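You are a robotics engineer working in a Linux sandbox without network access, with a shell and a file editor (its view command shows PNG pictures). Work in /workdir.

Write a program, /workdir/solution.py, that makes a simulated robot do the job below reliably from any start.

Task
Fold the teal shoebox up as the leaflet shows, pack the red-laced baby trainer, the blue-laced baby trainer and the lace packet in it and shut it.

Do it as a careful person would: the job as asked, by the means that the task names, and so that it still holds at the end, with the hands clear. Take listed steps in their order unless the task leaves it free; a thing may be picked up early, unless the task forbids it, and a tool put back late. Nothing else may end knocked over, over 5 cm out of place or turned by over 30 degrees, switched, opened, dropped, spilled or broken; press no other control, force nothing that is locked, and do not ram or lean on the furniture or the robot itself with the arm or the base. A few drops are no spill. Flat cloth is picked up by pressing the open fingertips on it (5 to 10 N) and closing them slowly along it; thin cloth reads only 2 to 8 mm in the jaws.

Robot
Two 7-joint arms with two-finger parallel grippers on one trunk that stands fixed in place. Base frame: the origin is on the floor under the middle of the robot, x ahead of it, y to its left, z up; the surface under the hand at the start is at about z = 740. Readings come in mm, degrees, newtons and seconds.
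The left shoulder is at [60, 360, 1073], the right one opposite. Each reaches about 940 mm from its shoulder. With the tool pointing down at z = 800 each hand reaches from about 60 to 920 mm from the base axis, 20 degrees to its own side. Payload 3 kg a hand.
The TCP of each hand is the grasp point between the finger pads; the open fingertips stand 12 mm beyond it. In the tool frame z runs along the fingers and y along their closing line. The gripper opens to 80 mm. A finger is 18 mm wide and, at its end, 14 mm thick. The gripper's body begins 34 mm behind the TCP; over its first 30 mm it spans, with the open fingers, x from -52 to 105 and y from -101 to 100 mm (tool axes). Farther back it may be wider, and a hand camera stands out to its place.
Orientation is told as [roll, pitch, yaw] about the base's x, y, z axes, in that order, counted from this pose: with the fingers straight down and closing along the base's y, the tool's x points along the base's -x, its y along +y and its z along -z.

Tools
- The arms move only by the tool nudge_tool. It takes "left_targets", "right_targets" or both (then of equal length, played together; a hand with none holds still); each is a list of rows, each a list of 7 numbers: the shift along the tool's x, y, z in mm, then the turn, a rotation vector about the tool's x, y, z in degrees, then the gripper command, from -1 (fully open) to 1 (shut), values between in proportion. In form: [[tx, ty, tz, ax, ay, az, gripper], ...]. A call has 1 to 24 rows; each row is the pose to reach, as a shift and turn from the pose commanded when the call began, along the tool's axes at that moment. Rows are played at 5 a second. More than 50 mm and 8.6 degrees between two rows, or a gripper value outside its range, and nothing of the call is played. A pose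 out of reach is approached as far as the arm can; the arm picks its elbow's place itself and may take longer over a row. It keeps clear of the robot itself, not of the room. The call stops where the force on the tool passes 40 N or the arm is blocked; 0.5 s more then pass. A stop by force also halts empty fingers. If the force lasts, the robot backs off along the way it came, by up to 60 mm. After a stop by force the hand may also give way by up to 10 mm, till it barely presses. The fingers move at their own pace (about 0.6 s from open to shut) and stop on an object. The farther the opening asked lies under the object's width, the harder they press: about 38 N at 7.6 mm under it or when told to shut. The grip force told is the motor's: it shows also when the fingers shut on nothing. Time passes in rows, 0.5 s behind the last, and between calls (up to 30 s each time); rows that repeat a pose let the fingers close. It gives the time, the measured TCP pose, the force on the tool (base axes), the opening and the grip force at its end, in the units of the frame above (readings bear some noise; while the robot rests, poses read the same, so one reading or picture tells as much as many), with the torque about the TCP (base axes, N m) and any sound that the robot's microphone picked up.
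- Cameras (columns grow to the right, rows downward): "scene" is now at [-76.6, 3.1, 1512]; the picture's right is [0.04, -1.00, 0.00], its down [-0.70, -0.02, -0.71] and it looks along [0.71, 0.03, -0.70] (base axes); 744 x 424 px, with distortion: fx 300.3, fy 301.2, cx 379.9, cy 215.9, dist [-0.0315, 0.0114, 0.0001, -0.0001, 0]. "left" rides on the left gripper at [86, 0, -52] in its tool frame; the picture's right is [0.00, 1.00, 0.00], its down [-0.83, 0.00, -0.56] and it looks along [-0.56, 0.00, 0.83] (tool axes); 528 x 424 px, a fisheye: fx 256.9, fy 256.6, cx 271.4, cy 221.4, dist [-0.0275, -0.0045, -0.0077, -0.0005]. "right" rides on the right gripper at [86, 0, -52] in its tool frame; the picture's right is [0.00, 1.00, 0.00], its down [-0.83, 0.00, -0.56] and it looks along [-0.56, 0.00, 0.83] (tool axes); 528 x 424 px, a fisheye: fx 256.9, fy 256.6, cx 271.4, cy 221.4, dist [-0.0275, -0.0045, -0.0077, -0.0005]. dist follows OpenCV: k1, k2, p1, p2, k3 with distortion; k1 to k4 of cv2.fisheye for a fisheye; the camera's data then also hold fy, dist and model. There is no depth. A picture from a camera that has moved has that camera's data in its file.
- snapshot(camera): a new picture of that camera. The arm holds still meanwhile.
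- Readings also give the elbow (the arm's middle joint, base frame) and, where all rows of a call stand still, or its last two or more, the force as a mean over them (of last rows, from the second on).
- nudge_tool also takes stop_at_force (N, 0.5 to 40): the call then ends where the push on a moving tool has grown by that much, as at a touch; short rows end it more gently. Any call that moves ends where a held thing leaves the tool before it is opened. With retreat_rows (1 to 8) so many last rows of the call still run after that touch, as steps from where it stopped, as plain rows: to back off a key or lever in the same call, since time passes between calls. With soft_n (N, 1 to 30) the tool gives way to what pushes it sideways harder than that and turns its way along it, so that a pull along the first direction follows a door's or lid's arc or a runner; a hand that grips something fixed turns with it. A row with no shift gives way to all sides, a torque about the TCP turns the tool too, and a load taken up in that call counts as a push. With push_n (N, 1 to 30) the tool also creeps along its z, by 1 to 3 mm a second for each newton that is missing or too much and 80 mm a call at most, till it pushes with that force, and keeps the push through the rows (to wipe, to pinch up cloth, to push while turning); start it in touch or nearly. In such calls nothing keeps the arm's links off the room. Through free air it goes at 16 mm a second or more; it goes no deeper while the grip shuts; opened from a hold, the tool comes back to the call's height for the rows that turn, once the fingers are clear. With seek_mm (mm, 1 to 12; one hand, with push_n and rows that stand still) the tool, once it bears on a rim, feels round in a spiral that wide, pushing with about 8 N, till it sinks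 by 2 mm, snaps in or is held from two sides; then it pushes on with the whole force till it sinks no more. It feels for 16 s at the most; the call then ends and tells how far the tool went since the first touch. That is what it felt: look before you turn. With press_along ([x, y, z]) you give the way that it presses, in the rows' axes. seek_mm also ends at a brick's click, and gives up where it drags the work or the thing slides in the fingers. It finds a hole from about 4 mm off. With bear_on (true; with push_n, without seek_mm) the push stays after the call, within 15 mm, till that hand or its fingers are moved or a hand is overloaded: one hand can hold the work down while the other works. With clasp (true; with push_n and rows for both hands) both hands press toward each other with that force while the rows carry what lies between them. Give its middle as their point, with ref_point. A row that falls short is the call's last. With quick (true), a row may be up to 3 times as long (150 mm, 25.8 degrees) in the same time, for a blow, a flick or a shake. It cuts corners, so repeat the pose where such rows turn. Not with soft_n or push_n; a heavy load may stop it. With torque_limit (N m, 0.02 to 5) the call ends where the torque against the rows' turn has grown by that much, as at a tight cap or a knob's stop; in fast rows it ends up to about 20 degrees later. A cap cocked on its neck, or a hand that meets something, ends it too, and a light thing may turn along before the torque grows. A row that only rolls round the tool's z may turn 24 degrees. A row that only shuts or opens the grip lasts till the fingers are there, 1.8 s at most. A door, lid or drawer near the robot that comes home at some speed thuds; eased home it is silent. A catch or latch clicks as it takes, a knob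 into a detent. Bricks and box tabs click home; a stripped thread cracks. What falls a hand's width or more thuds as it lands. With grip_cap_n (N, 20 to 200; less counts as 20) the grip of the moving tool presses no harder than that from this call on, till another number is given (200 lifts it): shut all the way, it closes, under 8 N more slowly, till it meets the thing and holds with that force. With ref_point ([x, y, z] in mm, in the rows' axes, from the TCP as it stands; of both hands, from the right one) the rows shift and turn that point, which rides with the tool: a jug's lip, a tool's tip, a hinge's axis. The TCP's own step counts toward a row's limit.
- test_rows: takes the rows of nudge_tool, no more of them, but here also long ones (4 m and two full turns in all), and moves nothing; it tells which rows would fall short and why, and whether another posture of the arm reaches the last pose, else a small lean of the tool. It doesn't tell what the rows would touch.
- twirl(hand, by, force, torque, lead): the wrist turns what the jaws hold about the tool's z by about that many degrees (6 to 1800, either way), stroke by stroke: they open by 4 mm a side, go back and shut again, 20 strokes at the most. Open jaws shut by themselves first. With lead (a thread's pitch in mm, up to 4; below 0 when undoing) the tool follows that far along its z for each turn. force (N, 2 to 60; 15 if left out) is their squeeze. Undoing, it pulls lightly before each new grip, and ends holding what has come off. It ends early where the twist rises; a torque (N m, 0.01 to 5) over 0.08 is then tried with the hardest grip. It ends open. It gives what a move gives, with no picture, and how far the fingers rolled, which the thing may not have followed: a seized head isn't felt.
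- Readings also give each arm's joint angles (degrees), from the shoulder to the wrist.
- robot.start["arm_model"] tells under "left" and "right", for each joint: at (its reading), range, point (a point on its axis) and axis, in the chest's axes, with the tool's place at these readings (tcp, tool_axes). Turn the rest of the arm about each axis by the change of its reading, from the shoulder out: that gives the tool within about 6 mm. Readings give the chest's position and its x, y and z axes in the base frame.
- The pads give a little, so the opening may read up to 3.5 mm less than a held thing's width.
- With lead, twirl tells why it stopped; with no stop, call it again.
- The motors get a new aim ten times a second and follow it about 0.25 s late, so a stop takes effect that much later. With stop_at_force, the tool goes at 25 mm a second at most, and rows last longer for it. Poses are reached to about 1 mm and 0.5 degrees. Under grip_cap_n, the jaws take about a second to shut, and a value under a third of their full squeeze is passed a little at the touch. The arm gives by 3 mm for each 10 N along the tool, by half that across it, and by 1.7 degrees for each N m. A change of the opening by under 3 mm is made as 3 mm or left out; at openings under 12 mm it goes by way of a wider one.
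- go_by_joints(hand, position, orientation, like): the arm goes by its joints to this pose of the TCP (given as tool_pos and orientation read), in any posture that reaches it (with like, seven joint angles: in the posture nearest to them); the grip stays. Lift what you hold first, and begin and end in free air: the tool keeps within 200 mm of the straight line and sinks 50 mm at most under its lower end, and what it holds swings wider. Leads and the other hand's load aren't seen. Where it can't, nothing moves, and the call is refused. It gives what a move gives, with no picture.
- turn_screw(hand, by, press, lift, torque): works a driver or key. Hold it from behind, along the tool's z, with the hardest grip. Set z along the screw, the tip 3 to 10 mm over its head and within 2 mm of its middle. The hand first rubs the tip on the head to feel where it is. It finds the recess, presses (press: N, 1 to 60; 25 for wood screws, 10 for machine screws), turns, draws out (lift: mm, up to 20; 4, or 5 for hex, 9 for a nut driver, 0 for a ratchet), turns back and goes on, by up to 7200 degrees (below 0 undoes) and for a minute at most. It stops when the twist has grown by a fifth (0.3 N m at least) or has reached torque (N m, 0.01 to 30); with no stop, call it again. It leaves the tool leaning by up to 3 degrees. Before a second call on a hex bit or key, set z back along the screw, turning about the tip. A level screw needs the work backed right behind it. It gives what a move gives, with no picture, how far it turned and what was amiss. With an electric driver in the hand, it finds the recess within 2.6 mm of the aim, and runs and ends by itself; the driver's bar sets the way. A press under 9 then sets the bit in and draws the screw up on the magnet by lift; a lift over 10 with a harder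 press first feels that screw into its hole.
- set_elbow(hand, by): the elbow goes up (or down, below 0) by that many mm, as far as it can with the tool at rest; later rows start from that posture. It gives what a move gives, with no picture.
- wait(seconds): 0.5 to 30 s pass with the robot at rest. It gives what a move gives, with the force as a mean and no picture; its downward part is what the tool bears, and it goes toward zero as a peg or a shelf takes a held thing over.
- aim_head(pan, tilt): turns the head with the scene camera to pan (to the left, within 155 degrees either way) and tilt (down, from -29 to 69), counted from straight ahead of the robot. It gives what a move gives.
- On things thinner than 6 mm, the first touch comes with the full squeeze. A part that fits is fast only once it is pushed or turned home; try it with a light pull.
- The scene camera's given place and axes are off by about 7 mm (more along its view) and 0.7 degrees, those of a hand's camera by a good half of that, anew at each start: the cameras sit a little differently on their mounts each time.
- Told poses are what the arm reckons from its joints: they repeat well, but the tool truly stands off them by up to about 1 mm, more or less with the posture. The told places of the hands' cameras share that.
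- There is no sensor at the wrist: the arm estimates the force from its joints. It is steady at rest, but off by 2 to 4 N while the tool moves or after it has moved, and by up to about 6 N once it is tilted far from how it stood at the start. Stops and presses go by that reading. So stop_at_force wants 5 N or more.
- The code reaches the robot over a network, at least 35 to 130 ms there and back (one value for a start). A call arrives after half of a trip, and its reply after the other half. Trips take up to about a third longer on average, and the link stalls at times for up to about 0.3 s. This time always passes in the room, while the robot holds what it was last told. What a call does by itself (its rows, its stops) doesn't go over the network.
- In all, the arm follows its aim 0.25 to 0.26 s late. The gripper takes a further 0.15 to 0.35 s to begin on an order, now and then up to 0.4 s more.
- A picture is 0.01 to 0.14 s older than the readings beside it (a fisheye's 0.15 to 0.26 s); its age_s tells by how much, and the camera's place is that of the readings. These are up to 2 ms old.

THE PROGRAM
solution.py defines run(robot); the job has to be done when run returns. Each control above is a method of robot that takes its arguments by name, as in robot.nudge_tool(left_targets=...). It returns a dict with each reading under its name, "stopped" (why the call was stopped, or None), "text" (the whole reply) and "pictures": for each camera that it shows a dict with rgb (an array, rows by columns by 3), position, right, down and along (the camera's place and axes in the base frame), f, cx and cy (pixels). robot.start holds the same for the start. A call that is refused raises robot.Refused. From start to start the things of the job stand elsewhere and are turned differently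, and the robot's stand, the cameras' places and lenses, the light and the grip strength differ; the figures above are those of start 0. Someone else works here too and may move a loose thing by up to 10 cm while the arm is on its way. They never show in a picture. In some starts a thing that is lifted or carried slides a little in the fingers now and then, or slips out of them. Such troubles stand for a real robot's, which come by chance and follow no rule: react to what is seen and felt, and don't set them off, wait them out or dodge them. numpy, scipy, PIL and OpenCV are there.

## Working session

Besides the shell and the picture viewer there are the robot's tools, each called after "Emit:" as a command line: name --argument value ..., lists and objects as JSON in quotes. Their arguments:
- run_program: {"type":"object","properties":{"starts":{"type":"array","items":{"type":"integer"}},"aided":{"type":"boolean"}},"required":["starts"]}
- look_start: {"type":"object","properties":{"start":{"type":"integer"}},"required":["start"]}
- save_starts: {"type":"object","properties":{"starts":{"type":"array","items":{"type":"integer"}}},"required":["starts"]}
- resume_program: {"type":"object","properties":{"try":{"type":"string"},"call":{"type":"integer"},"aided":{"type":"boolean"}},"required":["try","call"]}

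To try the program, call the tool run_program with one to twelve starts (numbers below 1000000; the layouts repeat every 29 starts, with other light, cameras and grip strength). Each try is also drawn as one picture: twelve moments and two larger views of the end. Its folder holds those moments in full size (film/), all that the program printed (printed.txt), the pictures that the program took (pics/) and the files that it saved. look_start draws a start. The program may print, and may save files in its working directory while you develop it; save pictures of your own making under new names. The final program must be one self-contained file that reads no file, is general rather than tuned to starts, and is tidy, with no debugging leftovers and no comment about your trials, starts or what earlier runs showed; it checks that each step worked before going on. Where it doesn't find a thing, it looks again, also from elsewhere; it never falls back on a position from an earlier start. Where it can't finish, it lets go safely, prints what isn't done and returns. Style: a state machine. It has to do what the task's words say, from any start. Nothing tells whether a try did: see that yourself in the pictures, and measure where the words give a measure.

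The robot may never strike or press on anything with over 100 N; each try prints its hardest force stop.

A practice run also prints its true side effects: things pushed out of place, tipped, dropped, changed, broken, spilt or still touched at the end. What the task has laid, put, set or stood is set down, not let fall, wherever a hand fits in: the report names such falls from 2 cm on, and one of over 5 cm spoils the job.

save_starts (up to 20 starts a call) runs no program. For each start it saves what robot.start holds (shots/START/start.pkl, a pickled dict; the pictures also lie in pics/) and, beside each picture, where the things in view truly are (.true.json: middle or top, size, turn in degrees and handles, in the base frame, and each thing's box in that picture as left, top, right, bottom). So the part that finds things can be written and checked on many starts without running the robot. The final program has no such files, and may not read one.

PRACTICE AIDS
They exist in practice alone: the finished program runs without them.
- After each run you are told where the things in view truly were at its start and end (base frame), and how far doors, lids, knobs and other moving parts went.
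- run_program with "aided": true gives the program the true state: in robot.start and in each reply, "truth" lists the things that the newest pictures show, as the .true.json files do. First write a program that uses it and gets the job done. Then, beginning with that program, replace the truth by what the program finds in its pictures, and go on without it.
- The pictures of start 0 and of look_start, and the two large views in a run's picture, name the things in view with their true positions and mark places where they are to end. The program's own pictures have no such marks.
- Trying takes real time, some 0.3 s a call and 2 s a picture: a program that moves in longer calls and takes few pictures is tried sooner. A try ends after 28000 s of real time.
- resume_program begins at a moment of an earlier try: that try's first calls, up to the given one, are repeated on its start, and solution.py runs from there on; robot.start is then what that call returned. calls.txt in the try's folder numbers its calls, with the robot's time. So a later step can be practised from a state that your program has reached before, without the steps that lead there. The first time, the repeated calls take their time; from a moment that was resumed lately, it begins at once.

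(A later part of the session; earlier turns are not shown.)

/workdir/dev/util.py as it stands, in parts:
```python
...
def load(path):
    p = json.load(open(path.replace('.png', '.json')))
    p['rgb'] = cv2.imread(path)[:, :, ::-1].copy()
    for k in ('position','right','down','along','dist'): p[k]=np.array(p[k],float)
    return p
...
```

View /workdir/runs/014_start0/film.png

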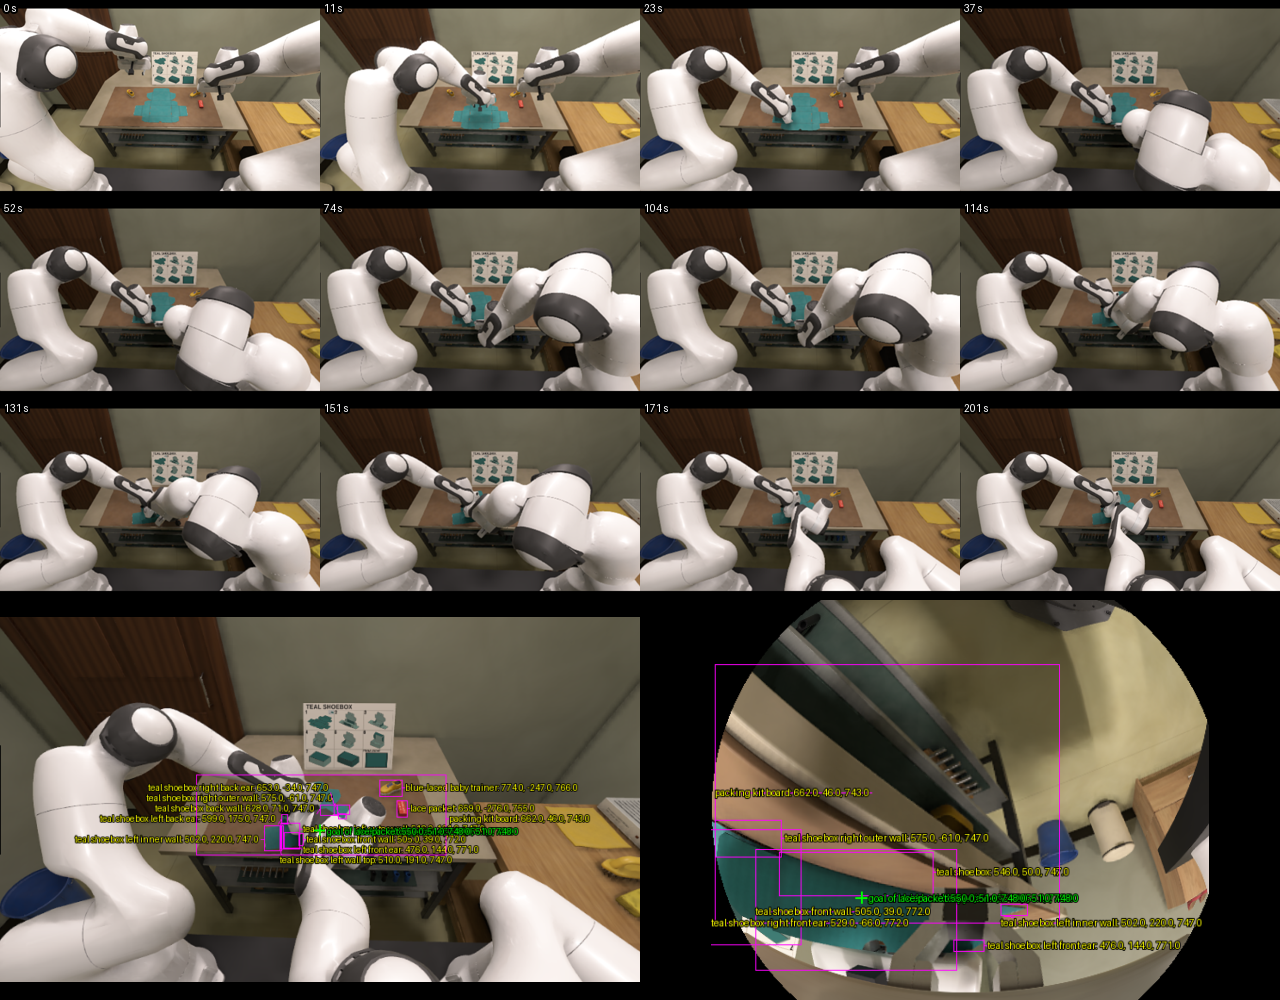

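View /workdir/pics/z2.png

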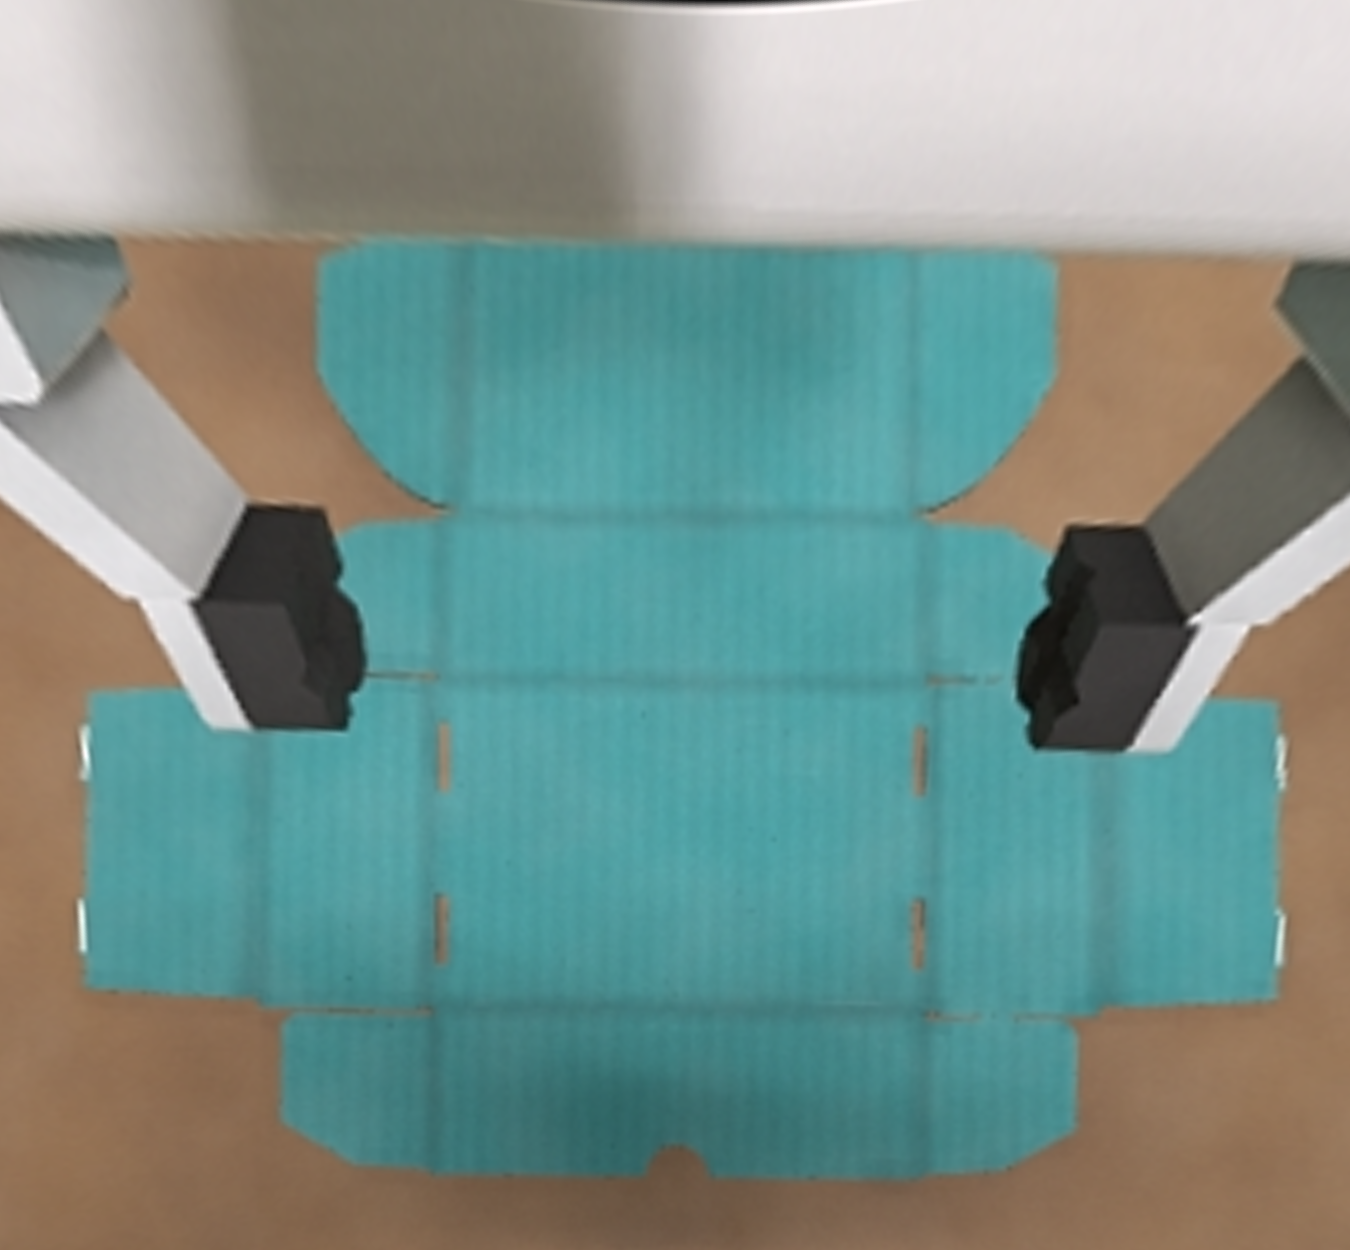

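```bash
cd /workdir; cat > /tmp/l.py <<'E'
import json,glob,numpy as np,pickle
for s in range(29):
    T={}
    for c in ('left','right','scene'):
        for t in json.load(open(f'shots/{s}/pics/000_{c}.true.json'))['things']: T[t['name']]=t
    b=T.get('packing kit board'); x=T['teal shoebox']
    f=lambda n: (T[n]['centre'][0],T[n]['centre'][1],T[n]['yaw']) if n in T else None
    g=lambda n: '%4d %4d %4d'%f(n) if f(n) else '   -    -    -'
    print('%2d'%s,'board',g('packing kit board'),'| box',g('teal shoebox'),x['centre'][2],'| red',g('red-laced baby trainer'),'| blue',g('blue-laced baby trainer'),'| pk',g('lace packet'))
st=pickle.load(open('shots/0/start.pkl','rb')); print(st['arm_model']['left']['range'],st['arm_model']['right']['range'])
E
python3 /tmp/l.py
```

```text
 0 board    -    -    - | box  587   45  -89 747.0 | red  775  321  -49 | blue  774 -246   23 | pk  658 -275   89
 1 board    -    -    - | box  559   24 -116 747.0 | red  659  279  -90 | blue  701 -269  -38 | pk  560 -399   98
 2 board    -    -    - | box  637  -75   47 747.0 | red  750  226 -160 | blue  749 -272  107 | pk  470 -310    5
 3 board  664    4  -90 | box  680  -37   41 747.0 | red  777  185  -89 | blue  790 -276 -108 | pk  542 -349  110
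 4 board    -    -    - | box  531   37  -90 747.0 | red  706  297  153 | blue  674 -168   63 | pk  442 -220    2
 5 board    -    -    - | box  535   25  -90 747.0 | red  647  289  143 | blue  664 -202   73 | pk  514 -222  -84
 6 board  659   14  -91 | box  651   24  150 747.0 | red  772  232   84 | blue  790 -248  127 | pk  508 -299   -1
 7 board  618  -28  -90 | box  609   36 -176 747.0 | red  754  241  162 | blue  733 -293  109 | pk  488 -244   35
 8 board  616   43  -90 | box  541   43  -90 747.0 | red  655  284 -127 | blue  715 -229 -158 | pk  492 -322   -6
 9 board  655  -11  -90 | box  580  -11  -90 747.0 | red  766  187   71 | blue  777 -222  -26 | pk  591 -252  -64
10 board  612  -49  -89 | box  619  -70   24 747.0 | red  750  168   95 | blue  704 -309  -90 | pk  450 -325 -131
11 board  663   29  -89 | box  588   28  -89 747.0 | red  724  322  -53 | blue  721 -190 -171 | pk  624 -347  113
12 board    -    -    - | box  561   32 -127 747.0 | red  667  293   76 | blue  727 -264  131 | pk  534 -303  -40
13 board    -    -    - | box  585   25  -90 747.0 | red  769  258  121 | blue  721 -239    5 | pk  545 -328  105
14 board    -    -    - | box  534   -9  -90 747.0 | red  749  172  -87 | blue  724 -235   25 | pk  465 -259  115
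15 board    -    -    - | box  649   63  160 747.0 | red  703  267  -26 | blue  808 -276  139 | pk  682 -329  151
16 board  667  -11  -90 | box  587   24 -103 747.0 | red  775  270  122 | blue  742 -293  157 | pk  598 -260  -52
17 board  610  -25  -90 | box  608  -87   -3 747.0 | red  655  275  -90 | blue  664 -295  135 | pk  469 -377  -54
18 board  608    1  -90 | box  626  -30  -13 747.0 | red  652  301  -90 | blue  739 -270 -166 | pk  631 -324  162
19 board    -    -    - | box  586   12  -90 747.0 | red  766  211  -68 | blue  791 -260   22 | pk  658 -284  -16
20 board    -    -    - | box  609   64  -75 747.0 | red  784  314  -95 | blue  792 -215   92 | pk  682 -303   -3
21 board    -    -    - | box  540   15  -89 747.0 | red  708  317  130 | blue  692 -239   45 | pk  468 -281   42
22 board    -    -    - | box  500    8  -90 747.0 | red  677  228 -133 | blue  695 -265  123 | pk  460 -289  123
23 board    -    -    - | box  594   19 -141 747.0 | red  675  251   38 | blue  747 -302 -141 | pk  530 -344   21
24 board    -    -    - | box  585  -25  -90 747.0 | red  746  236  -82 | blue  738 -306  -63 | pk  566 -360  164
25 board  620  -12  -90 | box  545  -11  -90 747.0 | red  760  163  -73 | blue  747 -236 -142 | pk  487 -364   81
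26 board    -    -    - | box  547  -50 -107 747.0 | red  724  145 -145 | blue  749 -357  147 | pk  641 -285  -71
27 board  608   36  -90 | box  533   36  -90 747.0 | red  722  331  127 | blue  698 -240  117 | pk  436 -264 -146
28 board  661   14  -89 | box  691  -36   42 747.0 | red  738  318 -176 | blue  702 -248   84 | pk  569 -352  -34
[[-164.0, 164.0], [-99.0, 99.0], [-164.0, 164.0], [6.0, 174.0], [-164.0, 164.0], [-33.0, 179.0], [-209.0, 119.0]] [[-164.0, 164.0], [-99.0, 99.0], [-164.0, 164.0], [6.0, 174.0], [-164.0, 164.0], [-33.0, 179.0], [-209.0, 119.0]]
```

```bash
mkdir -p /workdir/src; cd /workdir; cat > src/10_geom.py <<'E'
import cv2
import numpy as np
from scipy.spatial.transform import Rotation

HANDS = ("left", "right")
UP = np.array([0.0, 0.0, 1.0])
TIP = 12.2          # fingertips beyond the TCP
FINGER = 12.4       # thickness of a fingertip
CARD = 1.6


class Trouble(Exception):
    """A step did not go as it should."""


def turn(axis, degrees):
    axis = np.asarray(axis, float)
    return Rotation.from_rotvec(axis / np.linalg.norm(axis) * np.radians(degrees)).as_matrix()


def wrap(degrees, period=360.0):
    return (degrees + period / 2) % period - period / 2


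def heading(degrees):
    return np.array([np.cos(np.radians(degrees)), np.sin(np.radians(degrees)), 0.0])


def attitude(camera, toward=0.0, lean=0.0):
    """Tool axes: fingers down, the camera's side at heading `camera`, the wrist leaning `toward`."""
    return turn(heading(toward + 90), lean) @ turn(UP, camera) @ np.diag([1.0, -1.0, -1.0])


def foremost(axes, direction, gap=0.0):
    """The point of the fingertips (tool frame) that leads in `direction`."""
    corners = np.array([(x, y * (gap / 2 + FINGER), TIP) for x in (-9, 9) for y in (-1, 1)])
    reach = corners @ axes.T @ np.asarray(direction, float)
    return corners[reach > reach.max() - 0.3].mean(0)


class Frame:
    """A level frame on the board."""

    def __init__(self, origin, yaw):
        self.origin = np.array(origin, float)
        self.yaw = float(yaw)
        self.axes = turn(UP, yaw)

    def __call__(self, point):
        return self.origin + np.asarray(point, float) @ self.axes.T

    def local(self, point):
        return (np.asarray(point, float) - self.origin) @ self.axes

    def way(self, point, axes, gap=None, step=8.0, part=(0, 0, 0)):
        """A waypoint that puts `part` of the tool at `point`, both given in this frame."""
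        return Way(self(np.asarray(point, float) - axes @ np.asarray(part, float)), self.axes @ axes, gap, step)


class Way:
    """A waypoint of the TCP; None keeps what was before. `step` is the travel of one row in mm."""

    def __init__(self, position=None, axes=None, gap=None, step=40.0):
        self.position, self.axes, self.gap, self.step = position, axes, gap, step
E
cat > src/20_arms.py <<'E'


class Arms:
    """Plays waypoints as rows and keeps track of the commanded poses."""

    def __init__(self, robot):
        self.robot = robot
        self.reading = robot.start
        self.aim = {}
        self.opening = {hand: self.gap(hand) for hand in HANDS}
        self.resync()

    def position(self, hand):
        return np.array(self.reading[hand + "_tool_pos"], float)

    def axes(self, hand):
        angles = self.reading[hand + "_orientation"]
        return Rotation.from_euler("xyz", angles, degrees=True).as_matrix() @ np.diag([-1.0, 1.0, -1.0])

    def gap(self, hand):
        return float(self.reading[hand + "_finger_gap"])

    def force(self, hand):
        return np.array(self.reading[hand + "_contact_force"], float)

    def resync(self, hands=HANDS):
        for hand in hands:
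            self.aim[hand] = (self.position(hand), self.axes(hand))

    def miss(self, hand):
        position, axes = self.aim[hand]
        twist = Rotation.from_matrix(self.axes(hand).T @ axes).magnitude()
        return np.linalg.norm(self.position(hand) - position), np.degrees(twist)

    def poses(self, hand, ways):
        (position, axes), gap = self.aim[hand], self.opening[hand]
        out = []
        for way in ways:
            goal = position if way.position is None else np.asarray(way.position, float)
            goal_axes = axes if way.axes is None else way.axes
            goal_gap = gap if way.gap is None else way.gap
            twist = Rotation.from_matrix(axes.T @ goal_axes).as_rotvec()
            count = int(max(1, np.ceil(np.linalg.norm(goal - position) / way.step),
                            np.ceil(np.degrees(np.linalg.norm(twist)) / min(8.0, 2 + way.step / 2))))
            for share in np.arange(1, count + 1) / count:
                out.append((position + (goal - position) * share,
                            axes @ Rotation.from_rotvec(twist * share).as_matrix(), goal_gap))
            position, axes, gap = goal, goal_axes, goal_gap
        return out

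    def rows(self, hand, poses):
        origin, basis = self.aim[hand]
        return [[*(basis.T @ (position - origin)).tolist(),
                 *np.degrees(Rotation.from_matrix(basis.T @ axes).as_rotvec()).tolist(),
                 float(np.clip(1 - gap / 40, -1, 1))] for position, axes, gap in poses]

    def move(self, paths, **options):
        """Play {hand: waypoints}. True if a touch that was asked for ended the move."""
        poses = {hand: self.poses(hand, ways) for hand, ways in paths.items()}
        length = max(map(len, poses.values()))
        for first in range(0, length, 24):
            part = {hand: (path + path[-1:] * length)[first:min(first + 24, length)] for hand, path in poses.items()}
            rows = {hand + "_targets": self.rows(hand, path) for hand, path in part.items()}
            self.reading = self.robot.nudge_tool(**rows, **options)
            for hand, path in part.items():
                self.aim[hand], self.opening[hand] = path[-1][:2], path[-1][2]
            if self.reading["stopped"]:
                self.resync()
                if "stop_at_force" in options:
                    return True
                raise Trouble(f"the arm was stopped: {self.reading['stopped']}")
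            for hand in part:
                distance, angle = self.miss(hand)
                if distance > 13 or angle > 7:
                    self.resync(part)
                    raise Trouble(f"the {hand} arm fell short by {distance:.0f} mm, {angle:.0f} degrees")
        return False

    def go(self, hand, *ways, **options):
        return self.move({hand: ways}, **options)

    def shift(self, hand, offset, step=8.0, gap=None):
        return Way(self.aim[hand][0] + np.asarray(offset, float), None, gap, step)

    def wait(self, seconds=0.5):
        self.reading = self.robot.wait(seconds=seconds)
E
cat > dev/dbg2.py <<'E'


import sys, pickle, json
sys.path.insert(0,'/workdir/dev')
SHORTN = {'teal shoebox ':'', 'left':'L','right':'R','front':'F','back':'B',' wall':'w',' ear':'e','outer':'out','inner':'in',' ':''}
def short(n):
    for a,b in SHORTN.items(): n=n.replace(a,b)
    return n
def truth(robot,cams=('scene',)):
    T={}
    for c in cams: T.update({t['name']: t for t in robot.snapshot(camera=c).get('truth',[])})
    return T
def tell(robot, tag='', cams=('scene',)):
    T=truth(robot,cams); b=T.get('teal shoebox')
    print('>>',tag, (b['centre'],b['yaw'],b['tilt']) if b else None, ' '.join(f"{short(n)}={t['now']:.0f}" for n,t in sorted(T.items()) if 'now' in t and abs(t['now'])>1.6))
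    return T
def show(A,tag=''):
    print(tag,'t',A.reading['t'],*[f"| {h[0]} e{np.round(A.position(h)-A.aim[h][0],1).tolist()} F{A.force(h).round().astype(int).tolist()} g{A.gap(h):.1f}" for h in HANDS])
def joints(A):
    print('q',*[np.round(A.reading[h+'_joint angles']).astype(int).tolist() for h in HANDS])
E
cat > dev/e1.py <<'E'


def run(robot):
    A=Arms(robot); h='left'
    def box():
        b=truth(robot,('scene','left'))['teal shoebox']; return Frame([*b['centre'][:2],746],b['yaw'])
    F=box(); out=[]
    A.go('right',Way([500,-400,1050],attitude(180)))
    for sink,rot,tr in ((2.5,40,0),(5,-40,0),(2.5,0,40),(5,0,-40)):
        p=F((0,50,CARD+TIP)); R=attitude(180-rot/2)
        A.go(h,Way(p+[0,0,60],R,80),Way(p+[0,0,5],step=15),Way(p-[0,0,sink],step=4),Way())
        f=A.force(h)[2]
        A.go(h,Way(p-[0,0,sink]+[0,tr,0],attitude(180+rot/2),step=6),Way(),Way(p+[0,tr,10],step=5),Way(p+[0,tr,100]))
        G=box(); out.append(f"F{f:.0f} rot {wrap(G.yaw-F.yaw):.0f}/{rot} d{(G((0,50,0))-F((0,50,0)))[:2].round().tolist()}/{tr}"); F=G
    print(' | '.join(out))
E
cat > mk.sh <<'E'
#!/bin/bash
cd /workdir; cat src/*.py dev/dbg2.py dev/${1:-e1}.py > solution.py; python3 -m py_compile solution.py
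E
chmod +x mk.sh; ./mk.sh
```

```text
(no output)
```

Emit:
run_program --starts '[3,4,9,14]' --aided true

```text
start 3: the program ran to its end; ended at 27 s after 19 calls; force stops 0; side effects: none; picture: runs/016_start3/film.png
truly, at the start (base frame, mm): teal shoebox middle [680.0, -37.0, 747.0], turned 41.0 degrees; red-laced baby trainer middle [777.0, 185.0, 766.0], turned -89.0 degrees; teal shoebox inside top [677.0, -34.0, 748.0], turned 41.0 degrees; blue-laced baby trainer middle [790.0, -276.0, 766.0], turned -108.0 degrees; lace packet middle [542.0, -349.0, 755.0], turned 110.0 degrees; teal shoebox tuck flap middle [518.0, 151.0, 747.0], turned to 0.0 degrees (shut 90.0, open 0.0); teal shoebox lid middle [571.0, 90.0, 747.0], turned to 0.0 degrees (shut 90.0, open 0.0); teal shoebox left lid wing middle [494.0, 27.0, 747.0], turned to 0.0 degrees (shut 90.0, open 0.0); teal shoebox right lid wing middle [644.0, 156.0, 747.0], turned to 0.0 degrees (shut 90.0, open 0.0); teal shoebox back wall middle [625.0, 27.0, 747.0], turned to -0.0 degrees (shut 90.0, open 0.0); teal shoebox left front ear middle [652.0, -170.0, 747.0], turned to -0.0 degrees (shut 90.0, open 0.0); teal shoebox left back ear middle [544.0, -45.0, 747.0], turned to 0.0 degrees (shut 90.0, open 0.0); teal shoebox left inner wall middle [547.0, -152.0, 747.0], turned to -0.0 degrees (shut 90.0, open 0.0); teal shoebox right back ear middle [708.0, 96.0, 747.0], turned to 0.0 degrees (shut 90.0, open 0.0); packing kit board middle [664.0, 4.0, 743.0], turned -90.0 degrees; teal shoebox left wall top middle [570.0, -132.0, 747.0], turned to -0.0 degrees (shut 90.0, open 0.0)
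truly, at the end (base frame, mm): teal shoebox middle [676.0, -41.0, 747.0], turned 38.0 degrees; red-laced baby trainer middle [777.0, 185.0, 766.0], turned -89.0 degrees; teal shoebox inside top [674.0, -38.0, 748.0], turned 38.0 degrees; blue-laced baby trainer middle [790.0, -276.0, 766.0], turned -108.0 degrees; lace packet middle [542.0, -349.0, 755.0], turned 110.0 degrees; packing kit board middle [664.0, 4.0, 743.0], turned -90.0 degrees; teal shoebox back wall middle [624.0, 26.0, 747.0], turned to 0.0 degrees (shut 90.0, open 0.0); teal shoebox left back ear middle [540.0, -41.0, 747.0], turned to 0.0 degrees (shut 90.0, open 0.0); teal shoebox left outer wall middle [586.0, -111.0, 747.0], turned to 0.0 degrees (shut 90.0, open 0.0); teal shoebox right back ear middle [710.0, 91.0, 747.0], turned to 0.1 degrees (shut 90.0, open 0.0); teal shoebox front wall middle [728.0, -107.0, 747.0], turned to 0.0 degrees (shut 90.0, open 0.0); teal shoebox lid middle [573.0, 92.0, 747.0], turned to 0.0 degrees (shut 90.0, open 0.0); teal shoebox right outer wall middle [766.0, 30.0, 747.0], turned to 0.0 degrees (shut 90.0, open 0.0); teal shoebox left wall top middle [561.0, -130.0, 747.0], turned to 0.0 degrees (shut 90.0, open 0.0); teal shoebox left lid wing middle [494.0, 33.0, 747.0], turned to 0.1 degrees (shut 90.0, open 0.0); teal shoebox left front ear middle [642.0, -172.0, 747.0], turned to 0.0 degrees (shut 90.0, open 0.0)
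truly, parts that move: teal shoebox tuck flap turns from 90 (shut) to 0 (open) degrees: 0 at the start, 0 to 0 on the way, 0 at the end; teal shoebox lid turns from 90 (shut) to 0 (open) degrees: 0 at the start, 0 to 0 on the way, 0 at the end; teal shoebox left lid wing turns from 90 (shut) to 0 (open) degrees: 0 at the start, 0 to 0.1 on the way, 0.1 at the end; teal shoebox right lid wing turns from 90 (shut) to 0 (open) degrees: 0 at the start, 0 to 0.1 on the way, 0.1 at the end; teal shoebox back wall turns from 90 (shut) to 0 (open) degrees: -0 at the start, -0 to -0 on the way, 0 at the end; teal shoebox left front ear turns from 90 (shut) to 0 (open) degrees: -0 at the start, -0 to -0 on the way, 0 at the end; teal shoebox left back ear turns from 90 (shut) to 0 (open) degrees: 0 at the start, 0 to 0 on the way, 0 at the end; teal shoebox left inner wall turns from 90 (shut) to 0 (open) degrees: -0 at the start, -0 to -0 on the way, -0 at the end
F4 rot 4/40 d[-7.0, -1.0]/0 | F9 rot -7/-40 d[2.0, 0.0]/0 | F4 rot 0/0 d[1.0, 28.0]/40 | F8 rot 0/0 d[2.0, -29.0]/-40

start 4: the program ran to its end; ended at 28 s after 19 calls; force stops 0; side effects: none; picture: runs/016_start4/film.png
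truly, at the start (base frame, mm): teal shoebox middle [531.0, 37.0, 747.0], turned -90.0 degrees; red-laced baby trainer middle [706.0, 297.0, 766.0], turned 153.0 degrees; teal shoebox inside top [535.0, 37.0, 748.0], turned -90.0 degrees; blue-laced baby trainer middle [674.0, -168.0, 766.0], turned 63.0 degrees; lace packet middle [442.0, -220.0, 755.0], turned 2.0 degrees; teal shoebox right inner wall middle [530.0, -139.0, 747.0], turned to -0.0 degrees (shut 90.0, open 0.0); teal shoebox right wall top middle [530.0, -108.0, 747.0], turned to -0.0 degrees (shut 90.0, open 0.0); teal shoebox right outer wall middle [530.0, -78.0, 747.0], turned to 0.0 degrees (shut 90.0, open 0.0); teal shoebox right front ear middle [447.0, -71.0, 747.0], turned to -0.0 degrees (shut 90.0, open 0.0); teal shoebox right back ear middle [613.0, -71.0, 747.0], turned to 0.0 degrees (shut 90.0, open 0.0); teal shoebox left inner wall middle [531.0, 213.0, 747.0], turned to -0.0 degrees (shut 90.0, open 0.0); teal shoebox left wall top middle [531.0, 182.0, 747.0], turned to -0.0 degrees (shut 90.0, open 0.0); teal shoebox front wall middle [447.0, 37.0, 747.0], turned to 0.0 degrees (shut 90.0, open 0.0); teal shoebox left back ear middle [614.0, 145.0, 747.0], turned to 0.0 degrees (shut 90.0, open 0.0); teal shoebox right lid wing middle [700.0, -62.0, 747.0], turned to 0.0 degrees (shut 90.0, open 0.0); teal shoebox left outer wall middle [531.0, 151.0, 747.0], turned to 0.0 degrees (shut 90.0, open 0.0)
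truly, at the end (base frame, mm): teal shoebox middle [527.0, 36.0, 747.0], turned -93.0 degrees; red-laced baby trainer middle [706.0, 297.0, 766.0], turned 153.0 degrees; teal shoebox inside top [531.0, 36.0, 748.0], turned -93.0 degrees; blue-laced baby trainer middle [674.0, -168.0, 766.0], turned 63.0 degrees; lace packet middle [442.0, -220.0, 755.0], turned 2.0 degrees; teal shoebox back wall middle [612.0, 32.0, 747.0], turned to -0.0 degrees (shut 90.0, open 0.0); packing kit board middle [606.0, 37.0, 743.0], turned -90.0 degrees; teal shoebox right back ear middle [604.0, -76.0, 747.0], turned to 0.0 degrees (shut 90.0, open 0.0); teal shoebox right outer wall middle [521.0, -78.0, 747.0], turned to 0.0 degrees (shut 90.0, open 0.0); teal shoebox lid middle [695.0, 27.0, 747.0], turned to 0.0 degrees (shut 90.0, open 0.0); teal shoebox left back ear middle [616.0, 139.0, 747.0], turned to 0.0 degrees (shut 90.0, open 0.0); teal shoebox front wall middle [443.0, 41.0, 747.0], turned to 0.0 degrees (shut 90.0, open 0.0); teal shoebox left outer wall middle [533.0, 150.0, 747.0], turned to 0.0 degrees (shut 90.0, open 0.0); teal shoebox right wall top middle [520.0, -109.0, 747.0], turned to 0.0 degrees (shut 90.0, open 0.0); teal shoebox right lid wing middle [691.0, -72.0, 747.0], turned to 0.0 degrees (shut 90.0, open 0.0); teal shoebox right front ear middle [439.0, -67.0, 747.0], turned to 0.0 degrees (shut 90.0, open 0.0)
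truly, parts that move: teal shoebox right inner wall turns from 90 (shut) to 0 (open) degrees: -0 at the start, -0 to -0 on the way, -0 at the end; teal shoebox right wall top turns from 90 (shut) to 0 (open) degrees: -0 at the start, -0 to -0 on the way, 0 at the end; teal shoebox right outer wall turns from 90 (shut) to 0 (open) degrees: 0 at the start, 0 to 0 on the way, 0 at the end; teal shoebox right front ear turns from 90 (shut) to 0 (open) degrees: -0 at the start, -0 to -0 on the way, 0 at the end; teal shoebox right back ear turns from 90 (shut) to 0 (open) degrees: 0 at the start, 0 to 0 on the way, 0 at the end; teal shoebox left inner wall turns from 90 (shut) to 0 (open) degrees: -0 at the start, -0 to -0 on the way, -0 at the end; teal shoebox left wall top turns from 90 (shut) to 0 (open) degrees: -0 at the start, -0 to -0 on the way, -0 at the end; teal shoebox front wall turns from 90 (shut) to 0 (open) degrees: 0 at the start, 0 to 0 on the way, 0 at the end
F7 rot 6/40 d[-6.0, -2.0]/0 | F13 rot -9/-40 d[0.0, 0.0]/0 | F9 rot 0/0 d[1.0, 23.0]/40 | F13 rot 0/0 d[1.0, -25.0]/-40

start 9: the program crashed; ended at 14 s after 9 calls; force stops 1, the hardest at 40 N; side effects: baby box is still touched; picture: runs/016_start9/film.png
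truly, at the start (base frame, mm): teal shoebox middle [580.0, -11.0, 747.0], turned -90.0 degrees; red-laced baby trainer middle [766.0, 187.0, 766.0], turned 71.0 degrees; teal shoebox inside top [584.0, -11.0, 748.0], turned -90.0 degrees; blue-laced baby trainer middle [777.0, -222.0, 766.0], turned -26.0 degrees; lace packet middle [591.0, -252.0, 755.0], turned -64.0 degrees; teal shoebox left inner wall middle [580.0, 165.0, 747.0], turned to -0.0 degrees (shut 90.0, open 0.0); teal shoebox left back ear middle [663.0, 97.0, 747.0], turned to 0.0 degrees (shut 90.0, open 0.0); teal shoebox left wall top middle [580.0, 135.0, 747.0], turned to -0.0 degrees (shut 90.0, open 0.0); teal shoebox left outer wall middle [580.0, 104.0, 747.0], turned to 0.0 degrees (shut 90.0, open 0.0); teal shoebox left lid wing middle [750.0, 88.0, 747.0], turned to 0.0 degrees (shut 90.0, open 0.0); teal shoebox left front ear middle [497.0, 97.0, 747.0], turned to -0.0 degrees (shut 90.0, open 0.0); teal shoebox right inner wall middle [580.0, -186.0, 747.0], turned to -0.0 degrees (shut 90.0, open 0.0); teal shoebox back wall middle [664.0, -11.0, 747.0], turned to -0.0 degrees (shut 90.0, open 0.0); teal shoebox right front ear middle [497.0, -119.0, 747.0], turned to -0.0 degrees (shut 90.0, open 0.0); packing kit board middle [655.0, -11.0, 743.0], turned -90.0 degrees; teal shoebox right wall top middle [580.0, -156.0, 747.0], turned to -0.0 degrees (shut 90.0, open 0.0)
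truly, at the end (base frame, mm): teal shoebox middle [575.0, -11.0, 747.0], turned -91.0 degrees; red-laced baby trainer middle [766.0, 187.0, 766.0], turned 71.0 degrees; teal shoebox inside top [579.0, -11.0, 748.0], turned -91.0 degrees; blue-laced baby trainer middle [777.0, -222.0, 766.0], turned -26.0 degrees; lace packet middle [591.0, -252.0, 755.0], turned -64.0 degrees; packing kit board middle [655.0, -11.0, 743.0], turned -90.0 degrees; teal shoebox back wall middle [659.0, -12.0, 747.0], turned to -0.0 degrees (shut 90.0, open 0.0); teal shoebox right back ear middle [656.0, -120.0, 747.0], turned to 0.0 degrees (shut 90.0, open 0.0); teal shoebox left back ear middle [659.0, 96.0, 747.0], turned to 0.0 degrees (shut 90.0, open 0.0); teal shoebox lid middle [743.0, -13.0, 747.0], turned to 0.0 degrees (shut 90.0, open 0.0); teal shoebox right outer wall middle [573.0, -125.0, 747.0], turned to 0.0 degrees (shut 90.0, open 0.0); teal shoebox left outer wall middle [576.0, 104.0, 747.0], turned to 0.0 degrees (shut 90.0, open 0.0); teal shoebox front wall middle [491.0, -10.0, 747.0], turned to 0.0 degrees (shut 90.0, open 0.0); teal shoebox right wall top middle [573.0, -156.0, 747.0], turned to 0.0 degrees (shut 90.0, open 0.0); teal shoebox left wall top middle [577.0, 135.0, 747.0], turned to 0.0 degrees (shut 90.0, open 0.0); teal shoebox right lid wing middle [743.0, -112.0, 747.0], turned to 0.0 degrees (shut 90.0, open 0.0)
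truly, parts that move: teal shoebox left inner wall turns from 90 (shut) to 0 (open) degrees: -0 at the start, -0 to -0 on the way, -0 at the end; teal shoebox left back ear turns from 90 (shut) to 0 (open) degrees: 0 at the start, 0 to 0 on the way, 0 at the end; teal shoebox left wall top turns from 90 (shut) to 0 (open) degrees: -0 at the start, -0 to -0 on the way, 0 at the end; teal shoebox left outer wall turns from 90 (shut) to 0 (open) degrees: 0 at the start, 0 to 0 on the way, 0 at the end; teal shoebox left lid wing turns from 90 (shut) to 0 (open) degrees: 0 at the start, 0 to 0 on the way, 0 at the end; teal shoebox left front ear turns from 90 (shut) to 0 (open) degrees: -0 at the start, -0 to -0 on the way, -0 at the end; teal shoebox right inner wall turns from 90 (shut) to 0 (open) degrees: -0 at the start, -0 to -0 on the way, -0 at the end; teal shoebox back wall turns from 90 (shut) to 0 (open) degrees: -0 at the start, -0 to -0 on the way, -0 at the end
Traceback (most recent call last):
  File "solution.py", line 183, in run
    A.go(h,Way(p-[0,0,sink]+[0,tr,0],attitude(180+rot/2),step=6),Way(),Way(p+[0,tr,10],step=5),Way(p+[0,tr,100]))
    ~~~~^^^^^^^^^^^^^^^^^^^^^^^^^^^^^^^^^^^^^^^^^^^^^^^^^^^^^^^^^^^^^^^^^^^^^^^^^^^^^^^^^^^^^^^^^^^^^^^^^^^^^^^^^
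  File "solution.py", line 144, in go
    return self.move({hand: ways}, **options)
           ~~~~~~~~~^^^^^^^^^^^^^^^^^^^^^^^^^
  File "solution.py", line 135, in move
    raise Trouble(f"the arm was stopped: {self.reading['stopped']}")
<run_path>.Trouble: the arm was stopped: stopped in row 9 (left hand): the force on the tool passed its limit at 40 N (the readings are from after the stop); the commanded pose is now the measured one

start 14: the program ran to its end; ended at 27 s after 19 calls; force stops 0; side effects: none; picture: runs/016_start14/film.png
truly, at the start (base frame, mm): teal shoebox middle [534.0, -9.0, 747.0], turned -90.0 degrees; red-laced baby trainer middle [749.0, 172.0, 766.0], turned -87.0 degrees; teal shoebox inside top [538.0, -9.0, 748.0], turned -90.0 degrees; blue-laced baby trainer middle [724.0, -235.0, 766.0], turned 25.0 degrees; lace packet middle [465.0, -259.0, 755.0], turned 115.0 degrees; teal shoebox left inner wall middle [533.0, 166.0, 747.0], turned to -0.0 degrees (shut 90.0, open 0.0); teal shoebox left wall top middle [533.0, 136.0, 747.0], turned to -0.0 degrees (shut 90.0, open 0.0); teal shoebox left back ear middle [616.0, 99.0, 747.0], turned to 0.0 degrees (shut 90.0, open 0.0); teal shoebox left outer wall middle [533.0, 105.0, 747.0], turned to 0.0 degrees (shut 90.0, open 0.0); teal shoebox left lid wing middle [703.0, 90.0, 747.0], turned to 0.0 degrees (shut 90.0, open 0.0); teal shoebox left front ear middle [450.0, 98.0, 747.0], turned to -0.0 degrees (shut 90.0, open 0.0); teal shoebox right inner wall middle [534.0, -185.0, 747.0], turned to -0.0 degrees (shut 90.0, open 0.0); teal shoebox right wall top middle [534.0, -155.0, 747.0], turned to -0.0 degrees (shut 90.0, open 0.0); teal shoebox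 right outer wall middle [534.0, -124.0, 747.0], turned to 0.0 degrees (shut 90.0, open 0.0); teal shoebox right back ear middle [617.0, -117.0, 747.0], turned to 0.0 degrees (shut 90.0, open 0.0); teal shoebox back wall middle [618.0, -9.0, 747.0], turned to -0.0 degrees (shut 90.0, open 0.0)
truly, at the end (base frame, mm): teal shoebox middle [532.0, -9.0, 747.0], turned -94.0 degrees; red-laced baby trainer middle [749.0, 172.0, 766.0], turned -87.0 degrees; teal shoebox inside top [536.0, -9.0, 748.0], turned -94.0 degrees; blue-laced baby trainer middle [724.0, -235.0, 766.0], turned 25.0 degrees; lace packet middle [465.0, -259.0, 755.0], turned 115.0 degrees; teal shoebox back wall middle [617.0, -15.0, 747.0], turned to -0.0 degrees (shut 90.0, open 0.0); packing kit board middle [609.0, -9.0, 743.0], turned -90.0 degrees; teal shoebox right back ear middle [607.0, -123.0, 747.0], turned to 0.0 degrees (shut 90.0, open 0.0); teal shoebox right outer wall middle [523.0, -123.0, 747.0], turned to 0.0 degrees (shut 90.0, open 0.0); teal shoebox lid middle [700.0, -22.0, 747.0], turned to 0.0 degrees (shut 90.0, open 0.0); teal shoebox left back ear middle [623.0, 93.0, 747.0], turned to 0.1 degrees (shut 90.0, open 0.0); teal shoebox front wall middle [448.0, -2.0, 747.0], turned to 0.0 degrees (shut 90.0, open 0.0); teal shoebox right wall top middle [521.0, -154.0, 747.0], turned to 0.0 degrees (shut 90.0, open 0.0); teal shoebox left outer wall middle [541.0, 105.0, 747.0], turned to 0.0 degrees (shut 90.0, open 0.0); teal shoebox right lid wing middle [694.0, -120.0, 747.0], turned to 0.0 degrees (shut 90.0, open 0.0); teal shoebox right front ear middle [441.0, -110.0, 747.0], turned to 0.0 degrees (shut 90.0, open 0.0)
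truly, parts that move: teal shoebox left inner wall turns from 90 (shut) to 0 (open) degrees: -0 at the start, -0 to -0 on the way, -0 at the end; teal shoebox left wall top turns from 90 (shut) to 0 (open) degrees: -0 at the start, -0 to -0 on the way, 0 at the end; teal shoebox left back ear turns from 90 (shut) to 0 (open) degrees: 0 at the start, 0 to 0.1 on the way, 0.1 at the end; teal shoebox left outer wall turns from 90 (shut) to 0 (open) degrees: 0 at the start, 0 to 0 on the way, 0 at the end; teal shoebox left lid wing turns from 90 (shut) to 0 (open) degrees: 0 at the start, 0 to 0 on the way, 0 at the end; teal shoebox left front ear turns from 90 (shut) to 0 (open) degrees: -0 at the start, -0 to -0 on the way, 0 at the end; teal shoebox right inner wall turns from 90 (shut) to 0 (open) degrees: -0 at the start, -0 to -0 on the way, -0 at the end; teal shoebox right wall top turns from 90 (shut) to 0 (open) degrees: -0 at the start, -0 to -0 on the way, 0 at the end
F6 rot 6/40 d[-5.0, -2.0]/0 | F10 rot -10/-40 d[1.0, 0.0]/0 | F6 rot 0/0 d[1.0, 22.0]/40 | F10 rot 0/0 d[1.0, -24.0]/-40
```

```bash
cd /workdir; cat > dev/e1.py <<'E'


PAIRS = [((176,0),(-176,0)), ((0,-82),(0,248)), ((101,175),(-108,-80)), ((-101,175),(108,-80))]
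SIDE={'left':90,'right':-90}
def run(robot):
    A=Arms(robot)
    def box():
        b=truth(robot,('left',)).get('teal shoebox') or truth(robot,('right','scene'))['teal shoebox']; return Frame([*b['centre'][:2],746],b['yaw'])
    F=Frame([680,-37,746],41); edge=444
    goal=Frame([edge+75,0,746],-90); gain=0.62
    for it in range(16):
        err=wrap(goal.yaw-F.yaw); c=F((0,50,0)); cg=goal((0,50,0))+[15*(abs(err)>15),0,0]
        if abs(err)<1.5 and np.linalg.norm(cg-c)<4: break
        best=max(PAIRS,key=lambda P:abs((turn(UP,np.clip(err,-10,10))@(F((*P[0],0))-F((*P[1],0))))[1])/np.linalg.norm(np.subtract(*P)))
        pts=dict(zip(HANDS,sorted([F((*p,0)) for p in best],key=lambda p:-p[1])))
        d={h:(np.cross(UP,p-c)*np.radians(err)+cg-c)/gain for h,p in pts.items()}
        k=min(1,65/max(np.linalg.norm(v) for v in d.values()))
        G=Frame(c+(cg-c)*k,F.yaw+err*k); 
        d={h:(G(F.local(p)-[0,50,0])-p)/gain for h,p in pts.items()}
        s={h:pts[h]-0.19*d[h]+[0,0,CARD+TIP] for h in HANDS}
        A.move({h:[Way(s[h]+[0,0,70],attitude(180-SIDE[h]*0.4),0),Way(s[h]+[0,0,4],step=20),Way(s[h]-[0,0,3],step=4)] for h in HANDS})
        z={h:A.position(h)[2]-2.5 for h in HANDS}; f=[A.force(h)[2] for h in HANDS]
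        A.move({h:[Way([*s[h][:2],z[h]]),Way([*(s[h]+d[h])[:2],z[h]],step=np.linalg.norm(d[h])/8+.01),Way(),Way(s[h]+d[h]+[0,0,8],step=4),Way(s[h]+d[h]+[0,0,110])] for h in HANDS})
        N=box(); print(it,PAIRS.index(best),np.round(f),np.round(list(z.values()),1),f"rot {wrap(N.yaw-F.yaw):.0f}/{err*k:.0f} d{(N((0,50,0))-c)[:2].round()}/{((cg-c)*k)[:2].round()}"); F=N
    print(F.origin,F.yaw,A.reading['t']); joints(A)
E
./mk.sh
```

```text
(no output)
```

Emit:
run_program --starts '[3]' --aided true

```text
start 3: the program ran to its end; ended at 57 s after 27 calls; force stops 0; side effects: none; picture: runs/017_start3/film.png
truly, at the start (base frame, mm): teal shoebox middle [680.0, -37.0, 747.0], turned 41.0 degrees; red-laced baby trainer middle [777.0, 185.0, 766.0], turned -89.0 degrees; teal shoebox inside top [677.0, -34.0, 748.0], turned 41.0 degrees; blue-laced baby trainer middle [790.0, -276.0, 766.0], turned -108.0 degrees; lace packet middle [542.0, -349.0, 755.0], turned 110.0 degrees; teal shoebox tuck flap middle [518.0, 151.0, 747.0], turned to 0.0 degrees (shut 90.0, open 0.0); teal shoebox lid middle [571.0, 90.0, 747.0], turned to 0.0 degrees (shut 90.0, open 0.0); teal shoebox left lid wing middle [494.0, 27.0, 747.0], turned to 0.0 degrees (shut 90.0, open 0.0); teal shoebox right lid wing middle [644.0, 156.0, 747.0], turned to 0.0 degrees (shut 90.0, open 0.0); teal shoebox back wall middle [625.0, 27.0, 747.0], turned to -0.0 degrees (shut 90.0, open 0.0); teal shoebox left front ear middle [652.0, -170.0, 747.0], turned to -0.0 degrees (shut 90.0, open 0.0); teal shoebox left back ear middle [544.0, -45.0, 747.0], turned to 0.0 degrees (shut 90.0, open 0.0); teal shoebox left inner wall middle [547.0, -152.0, 747.0], turned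 to -0.0 degrees (shut 90.0, open 0.0); teal shoebox right back ear middle [708.0, 96.0, 747.0], turned to 0.0 degrees (shut 90.0, open 0.0); packing kit board middle [664.0, 4.0, 743.0], turned -90.0 degrees; teal shoebox left wall top middle [570.0, -132.0, 747.0], turned to -0.0 degrees (shut 90.0, open 0.0)
truly, at the end (base frame, mm): teal shoebox middle [520.0, 1.0, 747.0], turned -90.0 degrees; red-laced baby trainer middle [816.0, 181.0, 766.0], turned -40.0 degrees; teal shoebox inside top [524.0, 1.0, 748.0], turned -90.0 degrees; blue-laced baby trainer middle [790.0, -277.0, 766.0], turned -108.0 degrees; lace packet middle [542.0, -349.0, 755.0], turned 110.0 degrees; teal shoebox left inner wall middle [520.0, 176.0, 747.0], turned to 0.1 degrees (shut 90.0, open 0.0); teal shoebox right inner wall middle [521.0, -175.0, 747.0], turned to 0.0 degrees (shut 90.0, open 0.0); teal shoebox left wall top middle [520.0, 146.0, 747.0], turned to -0.0 degrees (shut 90.0, open 0.0); teal shoebox right wall top middle [521.0, -145.0, 747.0], turned to -0.0 degrees (shut 90.0, open 0.0); teal shoebox left outer wall middle [520.0, 115.0, 747.0], turned to -0.0 degrees (shut 90.0, open 0.0); teal shoebox right outer wall middle [521.0, -114.0, 747.0], turned to -0.0 degrees (shut 90.0, open 0.0); teal shoebox right front ear middle [438.0, -107.0, 747.0], turned to 0.0 degrees (shut 90.0, open 0.0); teal shoebox left front ear middle [438.0, 109.0, 747.0], turned to 0.0 degrees (shut 90.0, open 0.0); teal shoebox left back ear middle [603.0, 109.0, 747.0], turned to 0.0 degrees (shut 90.0, open 0.0); teal shoebox right back ear middle [603.0, -107.0, 747.0], turned to 0.0 degrees (shut 90.0, open 0.0); teal shoebox left lid wing middle [690.0, 100.0, 747.0], turned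 to 0.0 degrees (shut 90.0, open 0.0)
truly, parts that move: teal shoebox tuck flap turns from 90 (shut) to 0 (open) degrees: 0 at the start, 0 to 0.1 on the way, 0.1 at the end; teal shoebox lid turns from 90 (shut) to 0 (open) degrees: 0 at the start, 0 to 0 on the way, 0 at the end; teal shoebox left lid wing turns from 90 (shut) to 0 (open) degrees: 0 at the start, 0 to 0.1 on the way, 0 at the end; teal shoebox right lid wing turns from 90 (shut) to 0 (open) degrees: 0 at the start, 0 to 0 on the way, 0 at the end; teal shoebox back wall turns from 90 (shut) to 0 (open) degrees: -0 at the start, -0 to -0 on the way, -0 at the end; teal shoebox left front ear turns from 90 (shut) to 0 (open) degrees: -0 at the start, -0 to -0 on the way, 0 at the end; teal shoebox left back ear turns from 90 (shut) to 0 (open) degrees: 0 at the start, 0 to 0 on the way, 0 at the end; teal shoebox left inner wall turns from 90 (shut) to 0 (open) degrees: -0 at the start, -0 to 0.2 on the way, 0.1 at the end
0 2 [6. 8.] [757.4 757.6] rot -16/-12 d[-6.  1.]/[-6. -0.]
1 1 [9. 9.] [757.1 757.9] rot -15/-13 d[-12.  -1.]/[-7. -0.]
2 1 [8. 9.] [757.1 757.7] rot -15/-13 d[-12.   3.]/[-6. -0.]
3 1 [ 7. 10.] [757.2 757.9] rot -13/-13 d[-15.   3.]/[-5. -0.]
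4 3 [8. 9.] [757.2 757.7] rot -18/-13 d[-5. -1.]/[-3. -1.]
5 3 [5. 8.] [757.2 757.8] rot -17/-13 d[-2. -0.]/[-3. -1.]
6 3 [ 7. 12.] [757.  757.6] rot -17/-13 d[-5.  0.]/[-4. -1.]
7 0 [9. 8.] [757.4 757.6] rot -13/-11 d[-2. -0.]/[-3. -2.]
8 0 [ 8. 10.] [757.1 757.4] rot -7/-7 d[-18.  -3.]/[-18.  -4.]
[520.   1. 746.] -90.0 56.8
q [10, 12, 12, 138, -4, 30, -11] [11, 10, 11, 141, -4, 30, -11]
```

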